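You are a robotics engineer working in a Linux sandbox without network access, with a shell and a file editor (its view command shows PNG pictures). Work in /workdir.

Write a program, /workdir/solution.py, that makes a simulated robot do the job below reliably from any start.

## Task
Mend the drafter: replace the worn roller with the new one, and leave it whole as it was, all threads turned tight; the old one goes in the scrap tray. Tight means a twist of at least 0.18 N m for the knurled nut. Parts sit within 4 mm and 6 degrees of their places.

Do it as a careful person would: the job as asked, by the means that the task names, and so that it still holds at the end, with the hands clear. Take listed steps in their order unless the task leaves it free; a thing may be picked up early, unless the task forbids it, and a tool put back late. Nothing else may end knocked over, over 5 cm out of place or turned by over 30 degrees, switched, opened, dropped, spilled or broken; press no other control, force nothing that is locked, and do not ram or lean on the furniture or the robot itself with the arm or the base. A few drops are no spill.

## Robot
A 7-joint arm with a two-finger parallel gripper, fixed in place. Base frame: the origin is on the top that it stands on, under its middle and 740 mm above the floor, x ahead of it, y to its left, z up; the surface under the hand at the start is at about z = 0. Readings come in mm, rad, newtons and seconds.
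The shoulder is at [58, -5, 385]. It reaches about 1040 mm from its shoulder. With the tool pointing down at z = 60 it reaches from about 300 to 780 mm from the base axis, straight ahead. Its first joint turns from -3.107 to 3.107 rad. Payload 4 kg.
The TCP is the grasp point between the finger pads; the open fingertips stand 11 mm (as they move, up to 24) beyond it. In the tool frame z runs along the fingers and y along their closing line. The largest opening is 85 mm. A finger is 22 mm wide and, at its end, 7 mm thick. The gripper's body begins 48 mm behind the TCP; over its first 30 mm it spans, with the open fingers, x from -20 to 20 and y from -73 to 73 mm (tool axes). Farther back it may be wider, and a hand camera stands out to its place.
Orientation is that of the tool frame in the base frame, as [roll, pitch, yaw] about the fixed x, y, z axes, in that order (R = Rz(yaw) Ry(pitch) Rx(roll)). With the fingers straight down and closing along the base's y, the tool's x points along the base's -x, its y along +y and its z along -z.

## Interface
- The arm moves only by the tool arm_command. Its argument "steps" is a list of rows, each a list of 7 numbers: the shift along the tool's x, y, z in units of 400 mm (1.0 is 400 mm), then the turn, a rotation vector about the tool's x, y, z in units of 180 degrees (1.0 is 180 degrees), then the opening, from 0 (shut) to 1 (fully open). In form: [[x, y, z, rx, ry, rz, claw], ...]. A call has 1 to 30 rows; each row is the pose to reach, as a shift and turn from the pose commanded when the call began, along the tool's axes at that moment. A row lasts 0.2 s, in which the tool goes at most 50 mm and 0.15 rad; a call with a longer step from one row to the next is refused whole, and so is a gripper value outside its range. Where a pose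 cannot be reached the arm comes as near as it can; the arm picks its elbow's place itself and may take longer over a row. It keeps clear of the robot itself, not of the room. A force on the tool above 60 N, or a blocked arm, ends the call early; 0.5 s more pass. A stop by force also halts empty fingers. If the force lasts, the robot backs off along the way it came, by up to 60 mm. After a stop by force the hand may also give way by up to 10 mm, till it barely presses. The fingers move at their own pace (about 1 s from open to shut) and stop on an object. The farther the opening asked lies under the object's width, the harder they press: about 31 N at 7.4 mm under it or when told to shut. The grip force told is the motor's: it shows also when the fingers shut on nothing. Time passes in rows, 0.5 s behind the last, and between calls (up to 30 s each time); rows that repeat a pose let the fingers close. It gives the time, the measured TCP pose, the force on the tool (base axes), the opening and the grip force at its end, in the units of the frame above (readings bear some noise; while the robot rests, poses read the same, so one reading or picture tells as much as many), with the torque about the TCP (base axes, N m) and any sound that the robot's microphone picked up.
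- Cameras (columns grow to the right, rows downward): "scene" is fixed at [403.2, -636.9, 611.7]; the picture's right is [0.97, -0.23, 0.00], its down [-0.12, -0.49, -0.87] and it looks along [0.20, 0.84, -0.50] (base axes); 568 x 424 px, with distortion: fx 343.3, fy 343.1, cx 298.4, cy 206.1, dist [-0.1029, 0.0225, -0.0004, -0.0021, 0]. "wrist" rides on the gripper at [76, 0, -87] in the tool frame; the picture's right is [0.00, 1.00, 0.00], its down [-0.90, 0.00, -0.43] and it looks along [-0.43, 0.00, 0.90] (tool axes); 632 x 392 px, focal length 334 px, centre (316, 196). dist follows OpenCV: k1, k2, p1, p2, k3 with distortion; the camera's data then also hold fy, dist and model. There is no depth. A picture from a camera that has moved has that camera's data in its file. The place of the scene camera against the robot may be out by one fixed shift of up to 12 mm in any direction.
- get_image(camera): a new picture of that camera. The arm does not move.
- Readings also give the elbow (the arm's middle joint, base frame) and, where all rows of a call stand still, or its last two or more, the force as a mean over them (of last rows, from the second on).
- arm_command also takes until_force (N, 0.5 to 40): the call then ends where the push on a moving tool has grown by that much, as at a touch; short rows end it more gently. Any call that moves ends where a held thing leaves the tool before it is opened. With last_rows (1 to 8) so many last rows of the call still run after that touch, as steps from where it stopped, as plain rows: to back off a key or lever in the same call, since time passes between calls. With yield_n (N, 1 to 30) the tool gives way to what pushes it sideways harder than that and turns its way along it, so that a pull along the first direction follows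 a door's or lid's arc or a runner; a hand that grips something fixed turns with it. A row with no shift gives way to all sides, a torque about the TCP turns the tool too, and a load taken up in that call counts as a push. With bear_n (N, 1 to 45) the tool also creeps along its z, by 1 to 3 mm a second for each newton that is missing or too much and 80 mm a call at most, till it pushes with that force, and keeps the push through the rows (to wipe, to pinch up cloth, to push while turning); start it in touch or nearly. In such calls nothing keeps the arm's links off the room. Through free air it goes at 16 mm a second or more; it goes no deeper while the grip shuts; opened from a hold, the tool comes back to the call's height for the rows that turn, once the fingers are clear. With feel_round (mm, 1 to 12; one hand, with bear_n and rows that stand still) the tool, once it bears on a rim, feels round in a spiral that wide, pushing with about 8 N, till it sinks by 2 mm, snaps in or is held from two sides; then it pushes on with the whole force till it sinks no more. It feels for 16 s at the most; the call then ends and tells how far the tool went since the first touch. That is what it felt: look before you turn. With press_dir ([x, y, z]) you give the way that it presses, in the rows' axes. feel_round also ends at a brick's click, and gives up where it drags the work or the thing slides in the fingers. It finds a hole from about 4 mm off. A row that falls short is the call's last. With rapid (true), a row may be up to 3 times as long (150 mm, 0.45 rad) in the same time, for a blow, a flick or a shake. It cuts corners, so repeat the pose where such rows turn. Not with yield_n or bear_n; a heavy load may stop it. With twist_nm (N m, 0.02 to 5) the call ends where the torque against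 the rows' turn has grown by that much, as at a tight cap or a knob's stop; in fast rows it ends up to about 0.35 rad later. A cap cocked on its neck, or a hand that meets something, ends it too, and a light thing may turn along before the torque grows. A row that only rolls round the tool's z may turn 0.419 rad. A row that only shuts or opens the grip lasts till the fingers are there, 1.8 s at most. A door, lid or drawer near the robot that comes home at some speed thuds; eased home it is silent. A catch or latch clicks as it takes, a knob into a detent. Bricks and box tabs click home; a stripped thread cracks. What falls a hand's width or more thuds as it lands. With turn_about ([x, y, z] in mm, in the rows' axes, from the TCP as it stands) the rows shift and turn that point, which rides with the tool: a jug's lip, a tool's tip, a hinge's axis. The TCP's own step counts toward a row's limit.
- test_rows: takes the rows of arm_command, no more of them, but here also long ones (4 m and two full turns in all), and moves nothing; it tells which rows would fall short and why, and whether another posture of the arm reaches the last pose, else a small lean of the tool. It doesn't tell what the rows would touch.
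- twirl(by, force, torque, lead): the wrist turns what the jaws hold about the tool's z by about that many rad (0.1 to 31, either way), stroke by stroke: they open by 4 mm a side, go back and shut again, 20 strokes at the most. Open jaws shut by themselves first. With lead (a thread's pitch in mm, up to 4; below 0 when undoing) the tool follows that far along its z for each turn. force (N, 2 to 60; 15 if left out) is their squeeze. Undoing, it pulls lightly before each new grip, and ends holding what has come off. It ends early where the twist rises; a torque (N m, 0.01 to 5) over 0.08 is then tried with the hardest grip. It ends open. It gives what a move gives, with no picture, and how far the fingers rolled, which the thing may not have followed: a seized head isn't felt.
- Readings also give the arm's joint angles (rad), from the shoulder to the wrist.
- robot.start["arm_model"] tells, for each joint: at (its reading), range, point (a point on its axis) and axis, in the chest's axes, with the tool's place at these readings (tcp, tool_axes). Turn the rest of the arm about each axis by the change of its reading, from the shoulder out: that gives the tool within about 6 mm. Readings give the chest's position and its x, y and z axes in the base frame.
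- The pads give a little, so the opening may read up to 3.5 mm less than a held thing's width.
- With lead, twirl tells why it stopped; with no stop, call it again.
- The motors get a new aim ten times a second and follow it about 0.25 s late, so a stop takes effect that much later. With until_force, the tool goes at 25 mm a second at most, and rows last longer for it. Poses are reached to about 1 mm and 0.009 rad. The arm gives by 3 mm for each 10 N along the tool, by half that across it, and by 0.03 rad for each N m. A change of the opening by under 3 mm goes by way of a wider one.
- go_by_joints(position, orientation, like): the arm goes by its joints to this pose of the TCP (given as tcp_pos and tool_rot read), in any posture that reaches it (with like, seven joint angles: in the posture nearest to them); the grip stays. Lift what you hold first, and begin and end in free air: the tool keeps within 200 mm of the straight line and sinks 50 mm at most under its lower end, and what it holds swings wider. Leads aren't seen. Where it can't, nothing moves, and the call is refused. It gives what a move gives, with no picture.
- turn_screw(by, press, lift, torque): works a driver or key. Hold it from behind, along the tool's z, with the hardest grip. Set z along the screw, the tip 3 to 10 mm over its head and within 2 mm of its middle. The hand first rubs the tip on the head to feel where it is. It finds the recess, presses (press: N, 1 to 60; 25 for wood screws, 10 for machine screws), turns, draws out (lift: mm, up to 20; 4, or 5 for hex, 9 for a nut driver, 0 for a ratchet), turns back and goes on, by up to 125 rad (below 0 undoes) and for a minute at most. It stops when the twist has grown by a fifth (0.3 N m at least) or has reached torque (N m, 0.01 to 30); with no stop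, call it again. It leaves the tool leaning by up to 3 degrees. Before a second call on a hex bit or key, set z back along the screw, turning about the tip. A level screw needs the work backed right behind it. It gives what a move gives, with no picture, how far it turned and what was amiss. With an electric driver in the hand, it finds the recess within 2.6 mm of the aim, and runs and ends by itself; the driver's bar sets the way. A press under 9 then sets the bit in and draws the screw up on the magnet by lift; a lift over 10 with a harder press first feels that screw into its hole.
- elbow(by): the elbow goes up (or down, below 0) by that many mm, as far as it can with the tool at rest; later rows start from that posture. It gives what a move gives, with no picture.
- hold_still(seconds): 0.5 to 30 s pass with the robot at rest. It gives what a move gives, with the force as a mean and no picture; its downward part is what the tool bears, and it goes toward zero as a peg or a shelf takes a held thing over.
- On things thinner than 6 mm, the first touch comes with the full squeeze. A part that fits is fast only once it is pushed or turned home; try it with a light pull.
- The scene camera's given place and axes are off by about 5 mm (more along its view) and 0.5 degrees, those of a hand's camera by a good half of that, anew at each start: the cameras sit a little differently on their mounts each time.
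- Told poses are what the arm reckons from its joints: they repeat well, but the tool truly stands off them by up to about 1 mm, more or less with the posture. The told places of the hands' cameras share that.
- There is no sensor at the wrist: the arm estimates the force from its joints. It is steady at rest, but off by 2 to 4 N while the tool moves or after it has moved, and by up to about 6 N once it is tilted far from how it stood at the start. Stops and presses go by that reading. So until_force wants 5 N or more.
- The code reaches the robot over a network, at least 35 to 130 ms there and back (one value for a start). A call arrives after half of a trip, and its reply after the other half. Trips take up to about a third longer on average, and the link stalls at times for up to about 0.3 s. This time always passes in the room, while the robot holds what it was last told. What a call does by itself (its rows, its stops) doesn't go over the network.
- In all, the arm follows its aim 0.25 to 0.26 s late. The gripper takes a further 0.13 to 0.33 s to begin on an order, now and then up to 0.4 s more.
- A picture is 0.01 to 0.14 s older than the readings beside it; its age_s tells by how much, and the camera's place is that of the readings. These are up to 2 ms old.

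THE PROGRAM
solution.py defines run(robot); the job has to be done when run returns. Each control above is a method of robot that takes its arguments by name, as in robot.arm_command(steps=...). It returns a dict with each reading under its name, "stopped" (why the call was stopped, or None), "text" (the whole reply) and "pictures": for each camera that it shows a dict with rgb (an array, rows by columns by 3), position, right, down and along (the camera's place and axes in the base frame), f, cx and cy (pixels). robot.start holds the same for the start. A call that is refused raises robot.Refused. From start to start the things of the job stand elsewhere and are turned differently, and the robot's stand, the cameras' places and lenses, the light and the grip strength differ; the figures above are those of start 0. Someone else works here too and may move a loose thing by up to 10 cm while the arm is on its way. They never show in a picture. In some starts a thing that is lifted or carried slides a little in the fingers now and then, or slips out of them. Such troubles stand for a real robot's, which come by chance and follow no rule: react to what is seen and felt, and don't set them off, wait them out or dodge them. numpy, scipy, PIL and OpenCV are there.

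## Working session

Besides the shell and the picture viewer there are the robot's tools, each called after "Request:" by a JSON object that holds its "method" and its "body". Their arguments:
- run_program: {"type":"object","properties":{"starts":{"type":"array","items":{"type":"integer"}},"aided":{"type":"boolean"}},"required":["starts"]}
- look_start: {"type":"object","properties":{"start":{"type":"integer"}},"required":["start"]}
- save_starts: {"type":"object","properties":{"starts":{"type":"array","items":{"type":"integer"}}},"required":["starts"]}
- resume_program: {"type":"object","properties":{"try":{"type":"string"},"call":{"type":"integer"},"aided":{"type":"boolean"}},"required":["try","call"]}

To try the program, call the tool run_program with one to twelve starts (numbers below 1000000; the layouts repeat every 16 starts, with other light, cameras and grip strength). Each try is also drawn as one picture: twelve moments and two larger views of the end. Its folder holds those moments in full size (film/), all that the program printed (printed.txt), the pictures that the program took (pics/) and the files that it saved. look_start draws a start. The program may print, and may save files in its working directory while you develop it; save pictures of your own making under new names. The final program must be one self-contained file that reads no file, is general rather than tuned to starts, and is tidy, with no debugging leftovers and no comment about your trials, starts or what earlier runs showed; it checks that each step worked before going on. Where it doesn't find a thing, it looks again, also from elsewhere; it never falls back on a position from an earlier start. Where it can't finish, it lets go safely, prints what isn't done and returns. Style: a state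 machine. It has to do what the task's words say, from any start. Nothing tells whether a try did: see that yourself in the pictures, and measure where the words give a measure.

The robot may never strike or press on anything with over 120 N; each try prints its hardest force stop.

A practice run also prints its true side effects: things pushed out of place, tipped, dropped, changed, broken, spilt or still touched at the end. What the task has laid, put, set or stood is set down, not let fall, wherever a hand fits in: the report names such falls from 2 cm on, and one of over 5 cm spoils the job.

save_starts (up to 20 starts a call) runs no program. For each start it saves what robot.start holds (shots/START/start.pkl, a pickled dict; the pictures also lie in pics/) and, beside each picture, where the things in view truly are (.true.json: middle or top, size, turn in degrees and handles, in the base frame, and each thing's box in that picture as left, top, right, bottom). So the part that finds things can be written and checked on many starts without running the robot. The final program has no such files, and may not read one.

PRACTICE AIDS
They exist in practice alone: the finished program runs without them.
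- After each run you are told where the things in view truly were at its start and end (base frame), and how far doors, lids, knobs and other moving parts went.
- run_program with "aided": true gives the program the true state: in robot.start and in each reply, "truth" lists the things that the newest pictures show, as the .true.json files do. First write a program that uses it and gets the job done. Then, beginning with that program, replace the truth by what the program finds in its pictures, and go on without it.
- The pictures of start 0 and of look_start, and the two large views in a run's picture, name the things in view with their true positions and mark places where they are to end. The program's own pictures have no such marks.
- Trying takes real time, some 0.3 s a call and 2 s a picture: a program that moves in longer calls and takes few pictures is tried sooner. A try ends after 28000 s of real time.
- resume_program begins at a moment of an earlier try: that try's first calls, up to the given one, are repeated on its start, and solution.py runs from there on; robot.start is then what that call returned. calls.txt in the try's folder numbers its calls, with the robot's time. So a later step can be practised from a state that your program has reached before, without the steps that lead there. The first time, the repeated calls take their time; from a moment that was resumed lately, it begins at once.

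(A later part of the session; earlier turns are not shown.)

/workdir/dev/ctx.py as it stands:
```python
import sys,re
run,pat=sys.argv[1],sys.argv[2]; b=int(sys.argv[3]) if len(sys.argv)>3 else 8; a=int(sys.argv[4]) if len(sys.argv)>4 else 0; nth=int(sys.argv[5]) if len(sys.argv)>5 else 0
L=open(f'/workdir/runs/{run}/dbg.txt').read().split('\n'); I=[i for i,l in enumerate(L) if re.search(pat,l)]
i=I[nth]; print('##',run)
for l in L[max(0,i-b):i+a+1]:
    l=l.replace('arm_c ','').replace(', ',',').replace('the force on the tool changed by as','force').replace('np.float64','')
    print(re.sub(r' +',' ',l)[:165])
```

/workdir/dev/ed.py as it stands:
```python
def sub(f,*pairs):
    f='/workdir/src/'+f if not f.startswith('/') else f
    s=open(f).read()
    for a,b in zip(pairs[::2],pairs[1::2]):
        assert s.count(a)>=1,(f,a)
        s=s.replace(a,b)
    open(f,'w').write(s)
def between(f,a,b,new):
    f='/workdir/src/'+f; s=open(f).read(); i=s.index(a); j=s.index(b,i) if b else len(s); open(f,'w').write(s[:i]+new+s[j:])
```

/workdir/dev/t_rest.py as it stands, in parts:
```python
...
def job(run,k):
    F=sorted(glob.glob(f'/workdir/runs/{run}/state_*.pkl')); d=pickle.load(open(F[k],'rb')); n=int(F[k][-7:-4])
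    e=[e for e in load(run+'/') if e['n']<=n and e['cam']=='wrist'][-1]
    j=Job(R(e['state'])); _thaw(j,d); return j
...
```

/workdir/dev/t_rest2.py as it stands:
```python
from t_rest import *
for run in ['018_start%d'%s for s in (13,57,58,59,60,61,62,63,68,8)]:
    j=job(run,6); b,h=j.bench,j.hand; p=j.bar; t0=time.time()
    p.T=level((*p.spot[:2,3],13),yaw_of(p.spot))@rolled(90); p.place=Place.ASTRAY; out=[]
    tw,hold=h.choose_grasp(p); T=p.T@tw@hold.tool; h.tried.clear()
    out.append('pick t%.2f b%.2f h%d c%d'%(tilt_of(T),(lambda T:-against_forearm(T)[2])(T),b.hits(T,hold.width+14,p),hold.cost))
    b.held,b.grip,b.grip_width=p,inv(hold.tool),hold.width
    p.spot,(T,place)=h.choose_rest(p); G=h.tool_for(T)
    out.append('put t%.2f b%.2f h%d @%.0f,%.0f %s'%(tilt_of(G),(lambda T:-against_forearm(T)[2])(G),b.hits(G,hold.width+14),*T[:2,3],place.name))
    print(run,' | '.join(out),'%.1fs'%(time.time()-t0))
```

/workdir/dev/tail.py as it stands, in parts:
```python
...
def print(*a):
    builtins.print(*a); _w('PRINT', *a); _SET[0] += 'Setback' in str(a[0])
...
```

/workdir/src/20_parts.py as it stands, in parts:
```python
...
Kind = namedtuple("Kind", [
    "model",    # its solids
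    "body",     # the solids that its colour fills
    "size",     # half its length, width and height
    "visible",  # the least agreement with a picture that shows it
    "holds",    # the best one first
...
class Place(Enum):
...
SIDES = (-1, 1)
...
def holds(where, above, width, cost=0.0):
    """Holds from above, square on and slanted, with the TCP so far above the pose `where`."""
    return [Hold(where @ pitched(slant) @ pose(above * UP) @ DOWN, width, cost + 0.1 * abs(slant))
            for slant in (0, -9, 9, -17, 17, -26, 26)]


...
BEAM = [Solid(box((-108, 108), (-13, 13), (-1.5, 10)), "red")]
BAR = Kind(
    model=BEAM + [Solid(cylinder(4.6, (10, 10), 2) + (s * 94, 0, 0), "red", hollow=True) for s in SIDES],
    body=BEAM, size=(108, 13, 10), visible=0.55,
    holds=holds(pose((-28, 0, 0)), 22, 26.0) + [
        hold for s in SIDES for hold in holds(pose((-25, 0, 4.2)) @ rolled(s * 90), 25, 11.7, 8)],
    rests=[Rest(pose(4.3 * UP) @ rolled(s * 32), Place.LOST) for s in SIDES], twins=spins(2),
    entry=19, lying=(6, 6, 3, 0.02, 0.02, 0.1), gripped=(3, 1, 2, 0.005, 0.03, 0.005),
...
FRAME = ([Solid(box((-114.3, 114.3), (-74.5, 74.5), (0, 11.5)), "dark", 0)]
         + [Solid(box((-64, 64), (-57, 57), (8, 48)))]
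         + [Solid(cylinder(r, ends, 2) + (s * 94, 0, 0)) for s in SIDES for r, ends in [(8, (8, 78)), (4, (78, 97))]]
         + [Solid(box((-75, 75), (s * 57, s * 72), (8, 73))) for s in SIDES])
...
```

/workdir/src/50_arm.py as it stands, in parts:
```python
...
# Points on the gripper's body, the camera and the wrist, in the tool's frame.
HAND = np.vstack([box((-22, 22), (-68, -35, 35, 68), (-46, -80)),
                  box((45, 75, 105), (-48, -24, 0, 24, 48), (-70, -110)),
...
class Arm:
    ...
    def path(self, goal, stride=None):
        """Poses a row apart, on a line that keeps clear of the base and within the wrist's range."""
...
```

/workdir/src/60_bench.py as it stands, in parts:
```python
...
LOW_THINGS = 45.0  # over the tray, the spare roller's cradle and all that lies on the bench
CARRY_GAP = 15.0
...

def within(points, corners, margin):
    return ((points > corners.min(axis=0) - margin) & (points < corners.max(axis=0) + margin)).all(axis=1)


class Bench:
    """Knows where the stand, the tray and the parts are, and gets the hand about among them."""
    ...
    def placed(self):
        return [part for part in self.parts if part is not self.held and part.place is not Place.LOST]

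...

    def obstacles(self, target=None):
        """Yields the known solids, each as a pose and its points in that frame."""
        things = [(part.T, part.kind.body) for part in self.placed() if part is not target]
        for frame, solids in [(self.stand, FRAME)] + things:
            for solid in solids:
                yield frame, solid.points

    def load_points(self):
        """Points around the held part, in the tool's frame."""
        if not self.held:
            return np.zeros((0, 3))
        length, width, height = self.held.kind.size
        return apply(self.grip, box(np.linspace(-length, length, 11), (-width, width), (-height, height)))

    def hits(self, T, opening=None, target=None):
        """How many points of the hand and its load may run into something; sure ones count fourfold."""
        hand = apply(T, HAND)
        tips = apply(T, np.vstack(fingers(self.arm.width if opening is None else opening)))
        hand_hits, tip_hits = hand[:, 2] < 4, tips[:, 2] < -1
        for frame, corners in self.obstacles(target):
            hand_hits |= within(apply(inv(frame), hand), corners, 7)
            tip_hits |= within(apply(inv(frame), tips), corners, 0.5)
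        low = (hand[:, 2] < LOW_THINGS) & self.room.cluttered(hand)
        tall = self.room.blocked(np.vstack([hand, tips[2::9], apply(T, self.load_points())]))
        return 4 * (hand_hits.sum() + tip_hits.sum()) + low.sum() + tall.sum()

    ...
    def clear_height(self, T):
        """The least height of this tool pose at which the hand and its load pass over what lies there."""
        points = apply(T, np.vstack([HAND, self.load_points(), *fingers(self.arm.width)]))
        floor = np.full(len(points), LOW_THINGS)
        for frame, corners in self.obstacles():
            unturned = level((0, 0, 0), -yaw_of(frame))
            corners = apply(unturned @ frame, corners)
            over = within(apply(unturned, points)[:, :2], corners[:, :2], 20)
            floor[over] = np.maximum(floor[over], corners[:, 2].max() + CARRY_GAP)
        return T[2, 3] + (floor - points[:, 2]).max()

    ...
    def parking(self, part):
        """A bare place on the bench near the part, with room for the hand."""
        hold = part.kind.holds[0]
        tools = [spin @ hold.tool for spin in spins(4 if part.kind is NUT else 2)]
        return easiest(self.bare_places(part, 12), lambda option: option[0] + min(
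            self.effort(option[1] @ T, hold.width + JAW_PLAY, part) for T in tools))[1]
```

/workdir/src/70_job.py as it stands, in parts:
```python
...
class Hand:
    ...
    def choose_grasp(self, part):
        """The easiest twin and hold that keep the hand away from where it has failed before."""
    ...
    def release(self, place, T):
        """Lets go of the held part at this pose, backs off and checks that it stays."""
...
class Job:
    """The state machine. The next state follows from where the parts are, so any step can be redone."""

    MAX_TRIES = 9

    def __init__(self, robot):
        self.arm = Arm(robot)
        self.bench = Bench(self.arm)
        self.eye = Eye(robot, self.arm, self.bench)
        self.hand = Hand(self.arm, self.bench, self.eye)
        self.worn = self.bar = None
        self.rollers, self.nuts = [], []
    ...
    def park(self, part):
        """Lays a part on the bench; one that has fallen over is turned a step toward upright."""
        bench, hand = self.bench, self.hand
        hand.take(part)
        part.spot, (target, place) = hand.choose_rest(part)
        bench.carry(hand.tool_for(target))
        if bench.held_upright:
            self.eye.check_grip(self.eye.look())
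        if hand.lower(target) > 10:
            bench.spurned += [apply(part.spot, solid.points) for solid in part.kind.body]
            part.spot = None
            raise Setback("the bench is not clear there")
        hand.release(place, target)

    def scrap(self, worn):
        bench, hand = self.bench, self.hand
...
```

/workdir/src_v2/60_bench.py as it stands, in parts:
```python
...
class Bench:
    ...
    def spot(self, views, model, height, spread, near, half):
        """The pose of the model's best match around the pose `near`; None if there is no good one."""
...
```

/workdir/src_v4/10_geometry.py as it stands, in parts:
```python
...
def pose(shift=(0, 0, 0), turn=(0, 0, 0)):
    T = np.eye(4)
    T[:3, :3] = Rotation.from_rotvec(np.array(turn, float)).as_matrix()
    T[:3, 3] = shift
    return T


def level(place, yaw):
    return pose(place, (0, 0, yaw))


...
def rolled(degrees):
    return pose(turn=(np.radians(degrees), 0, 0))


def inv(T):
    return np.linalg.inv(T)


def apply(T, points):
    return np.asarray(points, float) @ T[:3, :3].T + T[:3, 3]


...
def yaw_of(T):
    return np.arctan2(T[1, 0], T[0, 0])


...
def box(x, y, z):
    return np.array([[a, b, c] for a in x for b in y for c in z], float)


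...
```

```bash
cd /workdir; python3 dev/ctx.py 021_start60 "injection: a move" 9 14 0 | cut -c1-130; python3 dev/ctx.py 021_start11 "injection: a move ended early: out" 6 12 0 | cut -c1-130
```

```text
## 021_start60
274 t537 n3 [571.4,-44.8,31.8] roll -0.09 tilt 0.008 F [0.9,-0.4,1.0] M -0.05 w 26.1 28.2 
275 t540 n10 uf [571.3,-44.5,54.0] roll -0.09 tilt 0.002 F [1.1,1.4,-2.7] M -0.09 w 26.1 27.7 
276 t543 n13 [369.5,-87.0,80.9] roll 0.10 tilt 1.014 F [1.1,1.8,-4.9] M 0.09 w 26.1 27.3 
277 t545 n4 [370.6,-83.3,79.9] roll 0.08 tilt 1.428 F [1.8,0.6,-3.9] M -0.24 w 26.1 28.1 
278 t546 n3 [370.7,-83.2,79.6] roll 0.09 tilt 1.428 F [2.0,1.1,-4.0] M -0.21 w 60.8 0.5 
279 t548 n3 [380.7,-24.3,91.8] roll -0.13 tilt 1.425 F [-1.4,-14.2,-1.9] M -0.73 w 60.5 0.0 
280 t549 n3 [380.6,-24.3,92.2] roll -0.13 tilt 1.426 F [-2.7,-13.6,-1.1] M -0.58 w 40.6 0.1 
281 t550 n2 [385.6,5.5,95.6] roll -0.21 tilt 1.425 F [-5.5,-13.8,0.6] M -0.27 w 40.6 0.0 
282 t551 n3 [388.4,14.1,158.4] roll -0.22 tilt 1.429 F [0.1,3.2,-3.1] M 0.09 w 40.6 0.1 
PRINT injection: a move ended early: out of reach
283 t552 n3 [388.4,14.0,158.0] roll -0.22 tilt 1.431 F [0.0,3.5,-3.3] M 0.13 w 40.6 0.1 
INJECTED
===== FIND weighting arm call 283
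284 t555 n11 [388.3,14.4,390.3] roll -0.22 tilt 0.005 F [-0.6,0.6,-0.5] M -0.24 w 85.0 0.0 
285 go_by t557 n0 [359.5,13.3,390.1] roll -0.00 tilt 0.005 F [1.8,1.6,-0.8] M -0.11 w 85.0 0.0 
286 t558 n2 [359.8,13.4,390.0] roll -0.00 tilt 0.005 F [1.2,0.3,0.1] M -0.06 w 85.0 0.0 
287 t561 n15 [342.5,-101.6,390.2] roll -1.57 tilt 0.008 F [0.0,2.3,-0.8] M -0.01 w 85.0 0.0 
288 pic wrist arm[356,-75,10] t0
289 t564 n12 [342.5,-101.8,389.9] roll 0.00 tilt 0.005 F [0.0,0.0,-0.5] M 0.02 w 85.0 0.0 
290 pic wrist arm[356,-75,10] t0
291 t567 n12 [341.9,-102.3,389.9] roll 1.57 tilt 0.004 F [1.2,0.7,0.0] M -0.22 w 85.0 0.1 
292 pic wrist arm[356,-75,10] t0
 matches ['0.87@356,-77','0.72@326,-80','0.71@386,-71','0.60@296,-83','0.60@416,-68']
293 t570 n6 [355.4,-77.3,160.9] roll 1.57 tilt 0.002 F [0.8,0.1,0.4] M 0.03 w 85.0 0.1 
## 021_start11
323 t639 n4 [367.6,-84.2,79.1] roll 0.10 tilt 1.433 F [2.9,-1.6,-1.1] M -0.63 w 25.9 44.1 
324 t641 n3 [367.5,-84.3,79.2] roll 0.10 tilt 1.431 F [3.0,-1.6,-1.1] M -0.68 w 60.5 0.7 
325 t642 n3 [371.6,-26.4,91.5] roll -0.08 tilt 1.456 F [-9.1,-18.4,2.9] M -0.64 w 60.5 0.1 
326 t644 n3 [371.9,-26.6,91.3] roll -0.08 tilt 1.458 F [-9.9,-18.7,3.1] M -0.56 w 40.3 0.1 
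327 t645 n2 [375.5,3.4,95.9] roll -0.20 tilt 1.451 F [-8.4,-20.3,2.5] M -0.75 w 40.3 0.1 
328 t646 n3 [380.7,12.1,157.6] roll -0.20 tilt 1.432 F [1.5,-2.1,0.1] M -0.5 w 40.3 0.0 
PRINT injection: a move ended early: out of reach
329 t647 n3 [380.7,12.0,157.3] roll -0.20 tilt 1.433 F [1.8,-2.1,0.4] M -0.53 w 40.3 0.0 
INJECTED
===== FIND weighting arm call 329
330 t650 n11 [380.8,11.9,390.6] roll -0.20 tilt 0.005 F [0.7,2.1,0.5] M 0.0 w 85.1 0.1 
331 go_by t653 n0 [360.1,11.2,389.7] roll -0.00 tilt 0.003 F [2.3,0.7,1.2] M 0.05 w 85.1 0.0 
332 t654 n2 [359.3,11.4,390.2] roll -0.00 tilt 0.003 F [2.4,1.0,0.7] M -0.03 w 85.1 0.1 
333 t657 n15 [342.5,-103.3,390.8] roll -1.56 tilt 0.003 F [1.2,2.5,2.8] M 0.07 w 85.1 0.1 
334 pic wrist arm[347,-66,10] t0
335 t661 n12 [342.0,-102.5,390.1] roll 0.00 tilt 0.006 F [1.6,1.0,2.3] M 0.06 w 85.1 0.0 
336 pic wrist arm[347,-66,10] t0
337 t664 n12 [341.9,-102.5,389.5] roll 1.57 tilt 0.002 F [-0.2,2.2,1.4] M 0.05 w 85.1 0.1 
338 pic wrist arm[347,-66,10] t0
```

```bash
cd /workdir; grep -E "INJECT|PRINT|grasp|lower gap|settle" runs/021_start7/dbg.txt | cut -c1-130 | sed -n '12,42p' | grep -v PRINT; python3 dev/ctx.py 021_start7 "in the way" 8 0 0 | cut -c1-120;  python3 dev/ctx.py 021_start7 "in the way" 4 0 1 | cut -c1-120; python3 dev/ctx.py 021_start7 "in the way" 3 0 3 | cut -c1-120; grep -E "grasp|lower gap|settle" runs/021_start13/dbg.txt | cut -c1-130 | sed -n '3,14p';  python3 dev/ctx.py 021_start13 "in the way" 4 0 0 | cut -c1-120; ls runs/021_start7/pics | tail -3
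```

```text
    lower gap -0.17441319355158313 off (0.2 -0.9 0.4 | -0.3 -0.3 0.1)
    grasp (654.4 93.1 29.4 | 0.0 -30.0 -90.0) rel (14.7 0.0 14.5 | 0.0 60.0 0.0) hits 2
    lower gap -0.4849850283337762 off (-0.4 0.3 -0.5 | 0.1 0.4 0.0)
    grasp (565.3 185.1 116.5 | -0.0 -0.2 -94.7) rel (0.0 0.0 19.5 | 0.0 -0.0 0.0) hits 0
    lower gap -1.8610536963754427 off (0.3 0.5 -1.9 | -0.0 0.1 0.1)
    grasp (504.2 160.6 100.8 | 0.2 -0.1 -154.5) rel (-28.0 0.0 22.0 | 0.0 -0.0 0.0) hits 0
    settle 0.91 (479.3 147.5 78.7 | 0.7 0.1 -154.8) guess (479.7 144.2 95.0 | 0.0 0.0 -154.7)
    grasp (503.9 159.9 100.9 | 0.2 -0.0 -154.7) rel (-28.0 0.0 22.0 | 0.0 -0.0 0.0) hits 0
    lower gap -1.2986770236873042 off (-0.3 0.5 -1.3 | 0.0 0.1 -0.1)
INJECT weighting arm
    grasp (561.6 15.6 31.3 | -0.0 0.4 -160.2) rel (-28.0 0.0 22.0 | 0.0 -0.0 0.0) hits 0
INJECTED
    settle 0.91 (569.9 77.5 9.0 | -1.4 0.2 -160.1) guess (569.4 71.6 13.0 | 0.0 0.0 -160.0)
    grasp (602.3 88.8 30.1 | -1.4 -16.8 -159.6) rel (-34.4 0.0 21.0 | 0.0 -17.0 0.0) hits 0
    settle 0.90 (576.5 88.2 8.6 | -1.6 0.3 -157.5) guess (580.2 83.2 13.0 | 0.0 0.0 -160.3)
    grasp (608.5 100.8 29.7 | -1.6 -16.7 -157.0) rel (-34.4 0.0 21.0 | 0.0 -17.0 0.0) hits 8
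    grasp (608.5 100.8 29.7 | -1.6 -16.7 -157.0) rel (-34.4 0.0 21.0 | 0.0 -17.0 0.0) hits 8
    grasp (608.5 100.8 29.7 | -1.6 -16.7 -157.0) rel (-34.4 0.0 21.0 | 0.0 -17.0 0.0) hits 8
    grasp (611.4 102.1 28.5 | -1.7 -25.7 -156.8) rel (-37.6 0.0 19.8 | 0.0 -26.0 0.0) hits 9
    grasp (605.7 99.6 30.4 | -1.6 -8.7 -157.3) rel (-31.4 0.0 21.7 | 0.0 -9.0 0.0) hits 12
## 021_start7
355 t693 n20 uf [609.3,99.7,109.8] roll 0.22 tilt 0.297 F [1.8,-0.9,0.9] M 0.21 w 40.8 0.1 
356 t698 n19 uf [608.6,99.2,65.4] roll 0.22 tilt 0.297 F [0.7,-0.4,0.8] M 0.15 w 40.8 0.0 
357 pic wrist arm[577,89,10] t0 nut[655,76,8] t0
 agree red 0.86
 sight weighting arm (576.5 88.2 8.6 | -1.6 0.3 -157.5) lift 0.0
358 t699 n4 uf [609.1,100.1,59.9] roll 0.21 tilt 0.291 F [1.1,-0.1,0.8] M 0.14 w 40.8 0.0 
359 t702 n14 uf [608.2,100.4,38.1] roll 0.21 tilt 0.292 F [1.0,0.3,1.9] M 0.1 w 40.8 0.5 stopped in row 13: force much 
360 t704 n5 uf [608.4,100.5,38.0] roll 0.22 tilt 0.293 F [0.7,0.6,1.8] M 0.17 w 40.8 0.6 stopped in row 4: force much a 
PRINT Setback (set aside the weighting arm): something is in the way of the fingers at the weighting arm
## 021_start7
 sight weighting arm (576.5 88.2 8.6 | -1.6 0.3 -157.5) lift 0.0
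368 t718 n4 uf [609.3,99.7,59.9] roll 0.22 tilt 0.292 F [1.8,-0.6,0.4] M 0.15 w 40.8 0.0 
369 t721 n14 uf [608.9,100.5,38.0] roll 0.22 tilt 0.293 F [-1.2,-0.9,2.8] M 0.12 w 40.8 0.1 stopped in row 12: force muc
370 t722 n5 uf [609.1,100.4,38.0] roll 0.22 tilt 0.293 F [-0.8,-0.8,3.0] M 0.18 w 40.8 0.1 stopped in row 4: force much 
PRINT Setback (set aside the weighting arm): something is in the way of the fingers at the weighting arm
## 021_start7
388 t755 n4 uf [611.3,101.1,58.8] roll 0.22 tilt 0.449 F [-0.4,-1.0,1.4] M 0.12 w 40.8 0.0 
389 t758 n14 uf [611.6,101.0,38.5] roll 0.22 tilt 0.458 F [1.1,-0.9,3.2] M 0.07 w 40.8 0.3 stopped in row 12: force much
390 t759 n6 uf [611.6,101.1,38.5] roll 0.22 tilt 0.457 F [-0.1,-1.4,3.9] M 0.05 w 40.8 0.8 stopped in row 4: force much 
PRINT Setback (set aside the weighting arm): something is in the way of the fingers at the weighting arm
    grasp (434.0 80.2 27.6 | -0.0 -30.0 -150.0) rel (-8.0 0.0 19.8 | 0.0 -30.0 0.0) hits 0
    lower gap -0.463209110118985 off (0.5 0.3 0.3 | -0.1 -0.0 -0.0)
    grasp (338.5 -115.7 28.1 | 0.0 -30.0 -120.0) rel (-13.4 0.0 -14.4 | 180.0 -60.0 180.0) hits 1
    lower gap 11.16657586852591 off (-0.8 -0.3 -11.2 | -0.0 -0.7 0.2)
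    lower gap -0.1408136534400235 off (0.1 0.4 -0.2 | -0.0 -0.1 0.3)
    grasp (439.8 83.0 28.1 | 0.0 -30.0 -150.0) rel (-13.4 0.0 -14.4 | 180.0 -60.0 180.0) hits 1
    lower gap -0.29745103802333794 off (0.3 -0.0 0.3 | 0.1 -0.2 0.2)
    grasp (434.6 28.4 29.4 | 0.0 -30.0 -120.0) rel (14.7 0.0 14.5 | 0.0 60.0 0.0) hits 2
    grasp (434.6 28.4 29.4 | 0.0 -30.0 -120.0) rel (14.7 0.0 14.5 | 0.0 60.0 0.0) hits 2
    grasp (434.6 28.4 29.4 | 0.0 -30.0 -120.0) rel (14.7 0.0 14.5 | 0.0 60.0 0.0) hits 2
    grasp (434.6 28.4 29.4 | 0.0 -30.0 -120.0) rel (14.7 0.0 14.5 | 0.0 60.0 0.0) hits 2
    grasp (434.6 28.4 29.4 | 0.0 -30.0 -120.0) rel (14.7 0.0 14.5 | 0.0 60.0 0.0) hits 2
## 021_start13
 agree gold 0.69
 sight near nut (427.3 15.8 14.7 | -60.0 90.0 0.0) lift 6.0
161 t334 n8 uf [435.0,28.2,75.8] roll 0.97 tilt 0.522 F [1.2,-0.9,1.9] M -0.07 w 43.3 0.2 stopped in row 3: force much a
162 t336 n8 uf [435.1,28.3,75.8] roll 0.97 tilt 0.524 F [0.1,-0.3,1.4] M -0.02 w 43.3 0.0 stopped in row 3: force much a
PRINT Setback (set aside the near nut): something is in the way of the fingers at the near nut
467_wrist.png
470_wrist.json
470_wrist.png
```

```bash
cd /workdir; python3 - <<'E'
import sys; sys.path.insert(0,'dev')
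from ed import *
sub('50_arm.py','box((-22, 22), (-68, -35, 35, 68), (-46, -80))','box((-20, 0, 20), (-68, -46, -24, 24, 46, 68), (-46, -80))')
sub('60_bench.py','''def within(points, corners, margin):
    return ((points > corners.min(axis=0) - margin) & (points < corners.max(axis=0) + margin)).all(axis=1)


''','')
between('60_bench.py','    def obstacles(self','    def load_points','''    def tops(self, points, margin, target=None):
        """How high the stand and the parts, but for the target, reach within a margin around each point."""
        heights = np.full(len(points), -np.inf)
        things = [(part.T, part.kind.body) for part in self.placed() if part is not target]
        for frame, solids in [(self.stand, FRAME)] + things:
            unturned = level((0, 0, 0), -yaw_of(frame))
            flat = apply(unturned, points)[:, :2]
            for solid in solids:
                corners = apply(unturned @ frame, solid.points)
                low, high = corners.min(axis=0), corners.max(axis=0)
                over = ((flat > low[:2] - margin) & (flat < high[:2] + margin)).all(axis=1)
                heights[over] = np.maximum(heights[over], high[2])
        return heights

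''')
sub('60_bench.py','''        hand_hits, tip_hits = hand[:, 2] < 4, tips[:, 2] < -1
        for frame, corners in self.obstacles(target):
            hand_hits |= within(apply(inv(frame), hand), corners, 7)
            tip_hits |= within(apply(inv(frame), tips), corners, 0.5)
''','''        hand_hits = hand[:, 2] < np.maximum(self.tops(hand, 7, target), 0) + 4
        tip_hits = tips[:, 2] < np.maximum(self.tops(tips, 0.5, target), -1)
''','''        floor = np.full(len(points), LOW_THINGS)
        for frame, corners in self.obstacles():
            unturned = level((0, 0, 0), -yaw_of(frame))
            corners = apply(unturned @ frame, corners)
            over = within(apply(unturned, points)[:, :2], corners[:, :2], 20)
            floor[over] = np.maximum(floor[over], corners[:, 2].max() + CARRY_GAP)
''','''        floor = np.maximum(self.tops(points, 20) + CARRY_GAP, LOW_THINGS)
''')
sub('20_parts.py','''    holds=holds(pose((-28, 0, 0)), 22, 26.0) + [
        hold for s in SIDES for hold in holds(pose((-25, 0, 4.2)) @ rolled(s * 90), 25, 11.7, 8)],
''','''    holds=holds(pose((-28, 0, 0)), 22, 26.0) + holds(pose((-72, 0, 0)), 22, 26.0, 12) + BY_FACES,
''','''BAR = Kind(''','''BY_FACES = [hold for s in SIDES for x, cost in [(-25, 8), (-75, 20)]
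            for hold in holds(pose((x, 0, 4.2)) @ rolled(s * 90), 25, 11.7, cost)]
BAR = Kind(''')
sub('70_job.py','''        hand.release(place, target)

    def scrap''','''        if place is Place.PARKED and not bench.held_upright:
            place = Place.LOST  # a fresh look has to tell whether it is the right way up now
        hand.release(place, target)

    def scrap''','MAX_TRIES = 9','MAX_TRIES = 12')
E
cat > dev/t_same.py <<'E'
from t_rest import *
import re
for run in ['018_start%d'%s for s in (13,57,58,59,60,61,62,63,68,8)]:
    F=sorted(glob.glob(f'/workdir/runs/{run}/state_*.pkl')); txt=open(f'/workdir/runs/{run}/dbg.txt').read()
    steps={int(n):(a,b) for a,b,n in re.findall(r'===== (\w+) (.*) call (\d+)',txt)}; out=[]
    for k,f in enumerate(F):
        st,name=steps[int(f[-7:-4])]
        if st in('SURVEY','FIND','INSPECT','DONE'): continue
        j=job(run,k); b,h=j.bench,j.hand; p=[p for p in b.parts if p.name==name][0]
        if b.held: continue
        t0=time.time(); tw,hold=h.choose_grasp(p); T=p.T@tw@hold.tool
        out.append('%s-%s c%.0f h%d%s'%(st[:3],name[:3],hold.cost,b.hits(T,hold.width+14,p),' %.1fs'%(time.time()-t0) if time.time()-t0>1 else ''))
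    j=job(run,1); t0=time.time()
    for p in [j.bar]+j.nuts: p.spot=None
    sp=[]
    for p in [j.bar]+j.nuts: p.spot=j.bench.parking(p); sp.append(p.spot[:2,3].round())
    print(run[4:],' '.join(out),*sp,'%.1fs'%(time.time()-t0))
E
cd dev; python3 t_same.py; python3 t_rest.py | cut -c1-150; python3 t_rest2.py
```

```text
start13 UNS-nea c0 h0 UNS-far c0 h0 PAR-wei c0 h0 SCR-wor c0 h0 SEA-new c0 h0 SEA-wei c0 h0 STA-nea c0 h0 STA-far c0 h0 TIG-nea c0 h0 TIG-far c0 h0 [644. 148.] [416.  52.] [ 524. -140.] 1.8s
start57 UNS-nea c0 h0 UNS-far c0 h0 PAR-wei c0 h0 SCR-wor c0 h0 SEA-new c1 h0 SEA-new c0 h0 SEA-wei c0 h0 STA-nea c0 h0 STA-far c0 h0 TIG-nea c0 h0 TIG-far c0 h0 [393. -42.] [393. 222.] [729. -18.] 1.2s
start58 UNS-nea c0 h0 UNS-far c0 h0 PAR-wei c0 h0 SCR-wor c0 h0 SEA-new c0 h0 SEA-new c0 h0 SEA-wei c0 h0 STA-nea c0 h0 STA-far c0 h0 TIG-nea c0 h0 TIG-far c0 h0 [ 213. -527.] [  33. -395.] [ -39. -419.] 1.5s
start59 UNS-nea c0 h0 UNS-far c0 h0 PAR-wei c0 h0 SCR-wor c0 h0 SCR-wor c0 h0 SCR-wor c0 h0 SCR-wor c0 h0 SCR-wor c0 h0 SCR-wor c0 h0 SCR-wor c0 h0 SCR-wor c0 h0 SCR-wor c0 h0 SCR-wor c0 h0 [443.   6.] [659. 222.] [599. -78.] 1.1s
start60 UNS-nea c0 h0 UNS-far c0 h0 PAR-wei c0 h0 SCR-wor c0 h0 SEA-new c3 h0 SEA-new c3 h0 SEA-new c0 h0 SEA-new c0 h0 SEA-new c0 h0 SEA-new c0 h0 SEA-wei c0 h0 STA-nea c0 h0 STA-far c0 h0 TIG-nea c0 h0 TIG-far c0 h0 [543. -41.] [375. -17.] [711. -17.] 1.5s
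start61 UNS-nea c0 h0 UNS-far c0 h0 PAR-wei c0 h0 SCR-wor c0 h0 SEA-new c0 h0 SEA-wei c0 h0 STA-nea c0 h0 PAR-nea c0 h0 STA-nea c0 h0 STA-far c0 h0 TIG-nea c0 h0 TIG-far c0 h0 [647. 148.] [419.  52.] [ 539. -140.] 1.3s
start62 UNS-nea c0 h0 UNS-far c0 h0 PAR-wei c0 h0 SCR-wor c0 h0 SEA-new c0 h0 SEA-new c0 h0 SEA-wei c0 h2 STA-nea c0 h0 STA-far c0 h0 TIG-nea c0 h0 TIG-far c0 h0 [459. 197.] [363. -91.] [627. 209.] 1.1s
start63 UNS-nea c0 h0 UNS-far c0 h0 PAR-wei c0 h0 SCR-wor c0 h0 SEA-new c1 h0 SEA-new c1 h0 SEA-wei c0 h0 STA-nea c0 h0 STA-far c0 h0 TIG-nea c0 h0 TIG-far c0 h0 [532.   3.] [460. 267.] [736. -21.] 1.6s
start68 UNS-nea c0 h0 UNS-far c0 h0 PAR-wei c0 h0 SCR-wor c0 h0 SEA-new c0 h0 SEA-wei c0 h0 PAR-wei c0 h0 SEA-wei c0 h0 STA-nea c0 h0 STA-far c0 h0 TIG-nea c0 h0 TIG-far c0 h0 [564.  21.] [396.   9.] [684. -27.] 0.9s
start8 UNS-nea c0 h0 UNS-far c0 h0 [262. 572.] [262. 212.] [514. 452.] 1.1s
018_start13 pick t0.52 b0.19 h10 c40 | put t1.05 b0.56 h5 @332,-128 | pick t0.52 b0.28 h1 c8 | put t1.05 b0.57 h0 @332,-176 3.2s
018_start28 pick t0.52 b0.75 h0 c40 | put t1.05 b0.87 h1 @243,381 | pick t0.52 b-0.09 h0 c8 | put t1.05 b0.67 h0 @243,381 4.6s
018_start57 pick t0.52 b0.90 h10 c40 | put t1.05 b0.43 h0 @381,78 | pick t0.52 b0.44 h4 c8 | put t1.05 b0.83 h1 @381,30 4.0s
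018_start58 pick t1.05 b0.66 h3 c36 | put t0.52 b0.38 h1 @57,-395 | pick t1.05 b0.63 h0 c8 | put t0.52 b0.65 h0 @9,-299 3.7s
018_start59 pick t0.52 b0.85 h3 c40 | put t1.05 b0.63 h0 @383,-6 | pick t0.52 b0.25 h0 c8 | put t1.05 b0.62 h0 @383,-6 3.0s
018_start60 pick t1.05 b0.88 h0 c36 | put t0.52 b0.90 h0 @675,-101 | pick t0.52 b0.50 h5 c8 | put t1.05 b0.87 h0 @483,-101 5.0s
018_start61 pick t0.52 b0.19 h10 c40 | put t1.05 b0.55 h5 @335,-128 | pick t0.52 b0.29 h0 c8 | put t1.05 b0.57 h0 @335,-176 3.1s
018_start62 pick t1.05 b0.73 h3 c36 | put t0.52 b0.83 h3 @723,-31 | pick t0.52 b0.78 h4 c8 | put t1.05 b0.55 h2 @675,-79 2.7s
018_start63 pick t0.52 b0.94 h5 c40 | put t1.05 b0.55 h1 @436,-33 | pick t0.52 b0.42 h5 c8 | put t1.05 b0.53 h0 @388,-33 3.5s
018_start68 pick t0.52 b0.81 h0 c40 | put t1.05 b0.60 h3 @396,9 | pick t0.52 b0.30 h2 c8 | put t1.05 b0.97 h0 @396,9 3.7s
018_start8 pick t0.52 b0.72 h1 c40 | put t1.05 b0.57 h4 @442,524 | pick t0.52 b0.84 h0 c8 | put t1.05 b0.68 h0 @10,476 3.0s
018_start13 pick t0.00 b0.76 h0 c8 | put t1.01 b0.52 h27 @716,-176 LOST 1.0s
018_start57 pick t0.00 b0.13 h0 c8 | put t1.01 b0.59 h23 @669,-66 LOST 3.7s
018_start58 pick t0.00 b0.65 h0 c8 | put t1.01 b0.60 h28 @9,-299 LOST 2.7s
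018_start59 pick t0.00 b0.25 h0 c8 | put t1.01 b0.31 h20 @383,-54 LOST 7.8s
018_start60 pick t0.00 b0.51 h0 c8 | put t1.01 b0.85 h23 @435,-53 LOST 6.3s
018_start61 pick t0.00 b0.77 h0 c8 | put t1.01 b0.87 h38 @383,-176 LOST 1.4s
018_start62 pick t0.00 b0.41 h0 c8 | put t1.01 b0.45 h25 @675,-79 LOST 3.5s
018_start63 pick t0.00 b0.48 h0 c8 | put t1.01 b0.68 h22 @388,15 LOST 5.6s
018_start68 pick t0.00 b0.55 h0 c8 | put t1.01 b0.27 h21 @540,9 LOST 4.6s
018_start8 pick t0.00 b0.77 h0 c8 | put t1.01 b0.31 h28 @-86,428 LOST 1.2s
```

```bash
cd /workdir && ls && wc -l src/* && cat src/00_head* src/10_geometry* src/20_parts*
```

```text
dev
pics
runs
shots
solution.py
src
src_v1
src_v2
src_v3
src_v4
start0
    5 src/00_head.py
   81 src/10_geometry.py
  132 src/20_parts.py
  196 src/30_view.py
   67 src/32_shape.py
   51 src/35_search.py
   57 src/40_room.py
  217 src/50_arm.py
  189 src/60_bench.py
  216 src/65_eye.py
  450 src/70_job.py
 1661 total
"""Replaces the drafter's worn roller with the new one and closes the drafter again."""
import copy
from collections import Counter, namedtuple
from enum import Enum

import cv2
import numpy as np
from scipy.optimize import differential_evolution
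from scipy.spatial.transform import Rotation

# ---------------------------------------------------------------- geometry
# Lengths are in mm. A pose is a 4 x 4 matrix; a part's x runs along its length.

UP = np.array([0.0, 0.0, 1.0])


def wrap(angle):
    return (angle + np.pi) % (2 * np.pi) - np.pi


def unit(angle):
    return np.array([np.cos(angle), np.sin(angle), 0.0])


def pose(shift=(0, 0, 0), turn=(0, 0, 0)):
    T = np.eye(4)
    T[:3, :3] = Rotation.from_rotvec(np.array(turn, float)).as_matrix()
    T[:3, 3] = shift
    return T


def level(place, yaw):
    return pose(place, (0, 0, yaw))


def raised(T, height):
    return pose(height * UP) @ T


def backed(tool, distance):
    """A tool pose drawn back as steeply as the plane of its pads allows."""
    way = UP - tool[2, 1] * tool[:3, 1]
    return pose(distance * way / np.linalg.norm(way)) @ tool


def pitched(degrees):
    return pose(turn=(0, np.radians(degrees), 0))


def rolled(degrees):
    return pose(turn=(np.radians(degrees), 0, 0))


def inv(T):
    return np.linalg.inv(T)


def apply(T, points):
    return np.asarray(points, float) @ T[:3, :3].T + T[:3, 3]


def turn_of(T):
    return Rotation.from_matrix(T[:3, :3]).as_rotvec()


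def yaw_of(T):
    return np.arctan2(T[1, 0], T[0, 0])


def tilt_of(T):
    return np.arccos(min(1.0, abs(T[2, 2])))


def flat_gap(A, B):
    return np.linalg.norm(A[:2, 3] - B[:2, 3])


def box(x, y, z):
    return np.array([[a, b, c] for a in x for b in y for c in z], float)


def cylinder(radius, ends, axis):
    t = np.linspace(0, 2 * np.pi, 40, endpoint=False)
    rims = [np.c_[np.full(len(t), end), radius * np.cos(t), radius * np.sin(t)] for end in ends]
    return np.roll(np.vstack(rims), axis, axis=1)


# ---------------------------------------------------------------- the parts

# A convex piece of a model. Its outline is looked for if it has a colour, and then only from
# `above` mm over its middle upward. A model lists its solids from the lowest to the highest.
Solid = namedtuple("Solid", "points colour above hollow", defaults=(None, -99, False))

# A way to grip a part: the tool's pose in its frame, its width there, and how awkward that is.
Hold = namedtuple("Hold", "tool width cost")

# A way to set a part down: its pose against lying upright, and what it is afterward.
Rest = namedtuple("Rest", "T place")

Kind = namedtuple("Kind", [
    "model",    # its solids
    "body",     # the solids that its colour fills
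    "size",     # half its length, width and height
    "visible",  # the least agreement with a picture that shows it
    "holds",    # the best one first
    "rests",    # the steps by which it is righted when it has fallen over
    "twins",    # the turns that leave it looking the same
    "entry",    # how far over its seat it first touches
    "lying",    # how far a fit may move it on the bench (mm, then rad)
    "gripped",  # the same in the hand
    "fallen",   # the same after a fall
    "askew",    # how far it may have turned about its x, y and z in a fall
])


class Place(Enum):
    SEATED = "in its place on the stand"
    PARKED = "lying ready on the bench"
    HELD = "in the hand"
    ASTRAY = "lying or held awkwardly"
    SCRAPPED = "in the tray"
    LOST = "out of sight"


SIDES = (-1, 1)
DOWN = pitched(180)
PITCH = 1.25
THREAD = 6.0
TRAY_FLOOR = 4.0
TALLEST = 280.0
COT_TOPS = [(s * x, 0, 10) for s in SIDES for x in (32, 38, 44)]
SADDLES = box((-53, -47, -3, 3, 47, 53), (-4, 4), [0])

FIXED = 1e-6
STANDING = (8, 8, 1, 0.003, 0.003, 0.1)
NUDGED = (2, 2, 0.3, 0.001, 0.001, 0.015)
ON_STUD = (0.1, 0.1, 4, FIXED, FIXED, FIXED)
MOUNT_ERROR = (3, 3, 3, 0.006, 0.006, 0.006)


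def spins(count):
    return [level((0, 0, 0), 2 * np.pi * k / count) for k in range(count)]


def holds(where, above, width, cost=0.0):
    """Holds from above, square on and slanted, with the TCP so far above the pose `where`."""
    return [Hold(where @ pitched(slant) @ pose(above * UP) @ DOWN, width, cost + 0.1 * abs(slant))
            for slant in (0, -9, 9, -17, 17, -26, 26)]


def roller(colour, radius, visible):
    cots = [Solid(cylinder(radius, (s * 22.3, s * 53.8), 0), colour) for s in SIDES]
    steel = [Solid(cylinder(4, (s * 54, s * 72), 0)) for s in SIDES] + [Solid(cylinder(7, (-22, 22), 0))]
    by_cots = [hold for s in SIDES for hold in holds(pose((s * 41, 0, 0)), 15, 2 * radius - 0.8, 3)]
    return Kind(
        model=cots + steel, body=cots, size=(72, radius, radius), visible=visible,
        holds=holds(np.eye(4), 15, 13.7) + by_cots, rests=[],
        twins=[spin @ rolled(roll) for spin in spins(2) for roll in range(-28, 29, 7)],
        entry=26, lying=(6, 6, 5, FIXED, 0.08, 0.1), gripped=(3, 1, 1, FIXED, 0.02, 0.005),
        fallen=(6, 4, 4, FIXED, 0.1, 0.1), askew=(FIXED, 0.9, 0.5))


NEW_ROLLER = roller("teal", 13.9, 0.55)
WORN_ROLLER = roller("brown", 13.2, 0.25)

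# On its side, the weighting arm is taken by its flat faces and tipped till it settles on its saddles.
BEAM = [Solid(box((-108, 108), (-13, 13), (-1.5, 10)), "red")]
BY_FACES = [hold for s in SIDES for x, cost in [(-25, 8), (-75, 20)]
            for hold in holds(pose((x, 0, 4.2)) @ rolled(s * 90), 25, 11.7, cost)]
BAR = Kind(
    model=BEAM + [Solid(cylinder(4.6, (10, 10), 2) + (s * 94, 0, 0), "red", hollow=True) for s in SIDES],
    body=BEAM, size=(108, 13, 10), visible=0.55,
    holds=holds(pose((-28, 0, 0)), 22, 26.0) + holds(pose((-72, 0, 0)), 22, 26.0, 12) + BY_FACES,
    rests=[Rest(pose(4.3 * UP) @ rolled(s * 32), Place.LOST) for s in SIDES], twins=spins(2),
    entry=19, lying=(6, 6, 3, 0.02, 0.02, 0.1), gripped=(3, 1, 2, 0.005, 0.03, 0.005),
    fallen=(10, 4, 4, 0.2, 0.05, 0.05), askew=(np.pi / 2, 0.6, 0.4))

# Upside down, a nut is stood on its rim and then laid flat, each time held by a corner of the pads.
NUT_WIDTH = 29.4
NUT_TURNS = [Hold(pose(2 * UP) @ pitched(slant) @ pose((aside, 0, above)) @ DOWN, NUT_WIDTH, cost)
             for slant, aside, above, cost in [(60, -3.5, 19.0, 8), (-30, 2.0, 19.4, 8),
                                               (-120, -7.5, 19.8, 36), (150, 3.8, 22.1, 40)]]
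NUT = Kind(
    model=[Solid(cylinder(15, (-4, 8), 2)), Solid(cylinder(14.5, (8, 8), 2), "gold"),
           Solid(cylinder(4.7, (8, 8), 2), "gold", hollow=True)],
    body=[Solid(cylinder(14.8, (-4, 8), 2), "gold"), Solid(cylinder(8.5, (-8, -4), 2), "gold")],
    size=(15, 15, 8), visible=0.3, holds=holds(np.eye(4), 19.5, NUT_WIDTH) + NUT_TURNS,
    rests=[Rest(pose(6.7 * UP) @ pitched(s * 90), Place.ASTRAY) for s in SIDES], twins=spins(12),
    entry=7, lying=(6, 6, 1, 0.01, 0.01, FIXED), gripped=(3, 1, 0.1, FIXED, FIXED, FIXED),
    fallen=(4, 4, 4, 0.3, 0.3, FIXED), askew=(FIXED, np.pi, np.pi))

TRAY = [Solid(np.vstack([box((-100, 100), (-60, 60), [32]), box((-94, 94), (-54, 54), [0])]), "red")]
FRAME = ([Solid(box((-114.3, 114.3), (-74.5, 74.5), (0, 11.5)), "dark", 0)]
         + [Solid(box((-64, 64), (-57, 57), (8, 48)))]
         + [Solid(cylinder(r, ends, 2) + (s * 94, 0, 0)) for s in SIDES for r, ends in [(8, (8, 78)), (4, (78, 97))]]
         + [Solid(box((-75, 75), (s * 57, s * 72), (8, 73))) for s in SIDES])

# Where the parts sit, in the frame of the drafter's stand.
ROLLER_SEATS = [level((x, 0, 62.3), np.pi / 2) for x in (-50, 0, 50)]
BAR_SEAT = level((0, 0, 80), 0)
NUT_SEATS = [level((s * 94, 0, 98), 0) for s in SIDES]


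def moved(model, T):
    return [solid._replace(points=apply(T, solid.points)) for solid in model]


def assembly(seated):
    """The model of the stand with these (kind, seat) pairs on it."""
    model = list(FRAME)
    for kind, seat in sorted(seated, key=lambda pair: pair[1][2, 3]):
        solids = [solid for solid in kind.model if not solid.hollow]
        model += [solid._replace(above=-6) for solid in moved(solids, seat)]
    return model


WHOLE = assembly([(NEW_ROLLER, seat) for seat in ROLLER_SEATS] + [(BAR, BAR_SEAT)]
                 + [(NUT, seat) for seat in NUT_SEATS])
```

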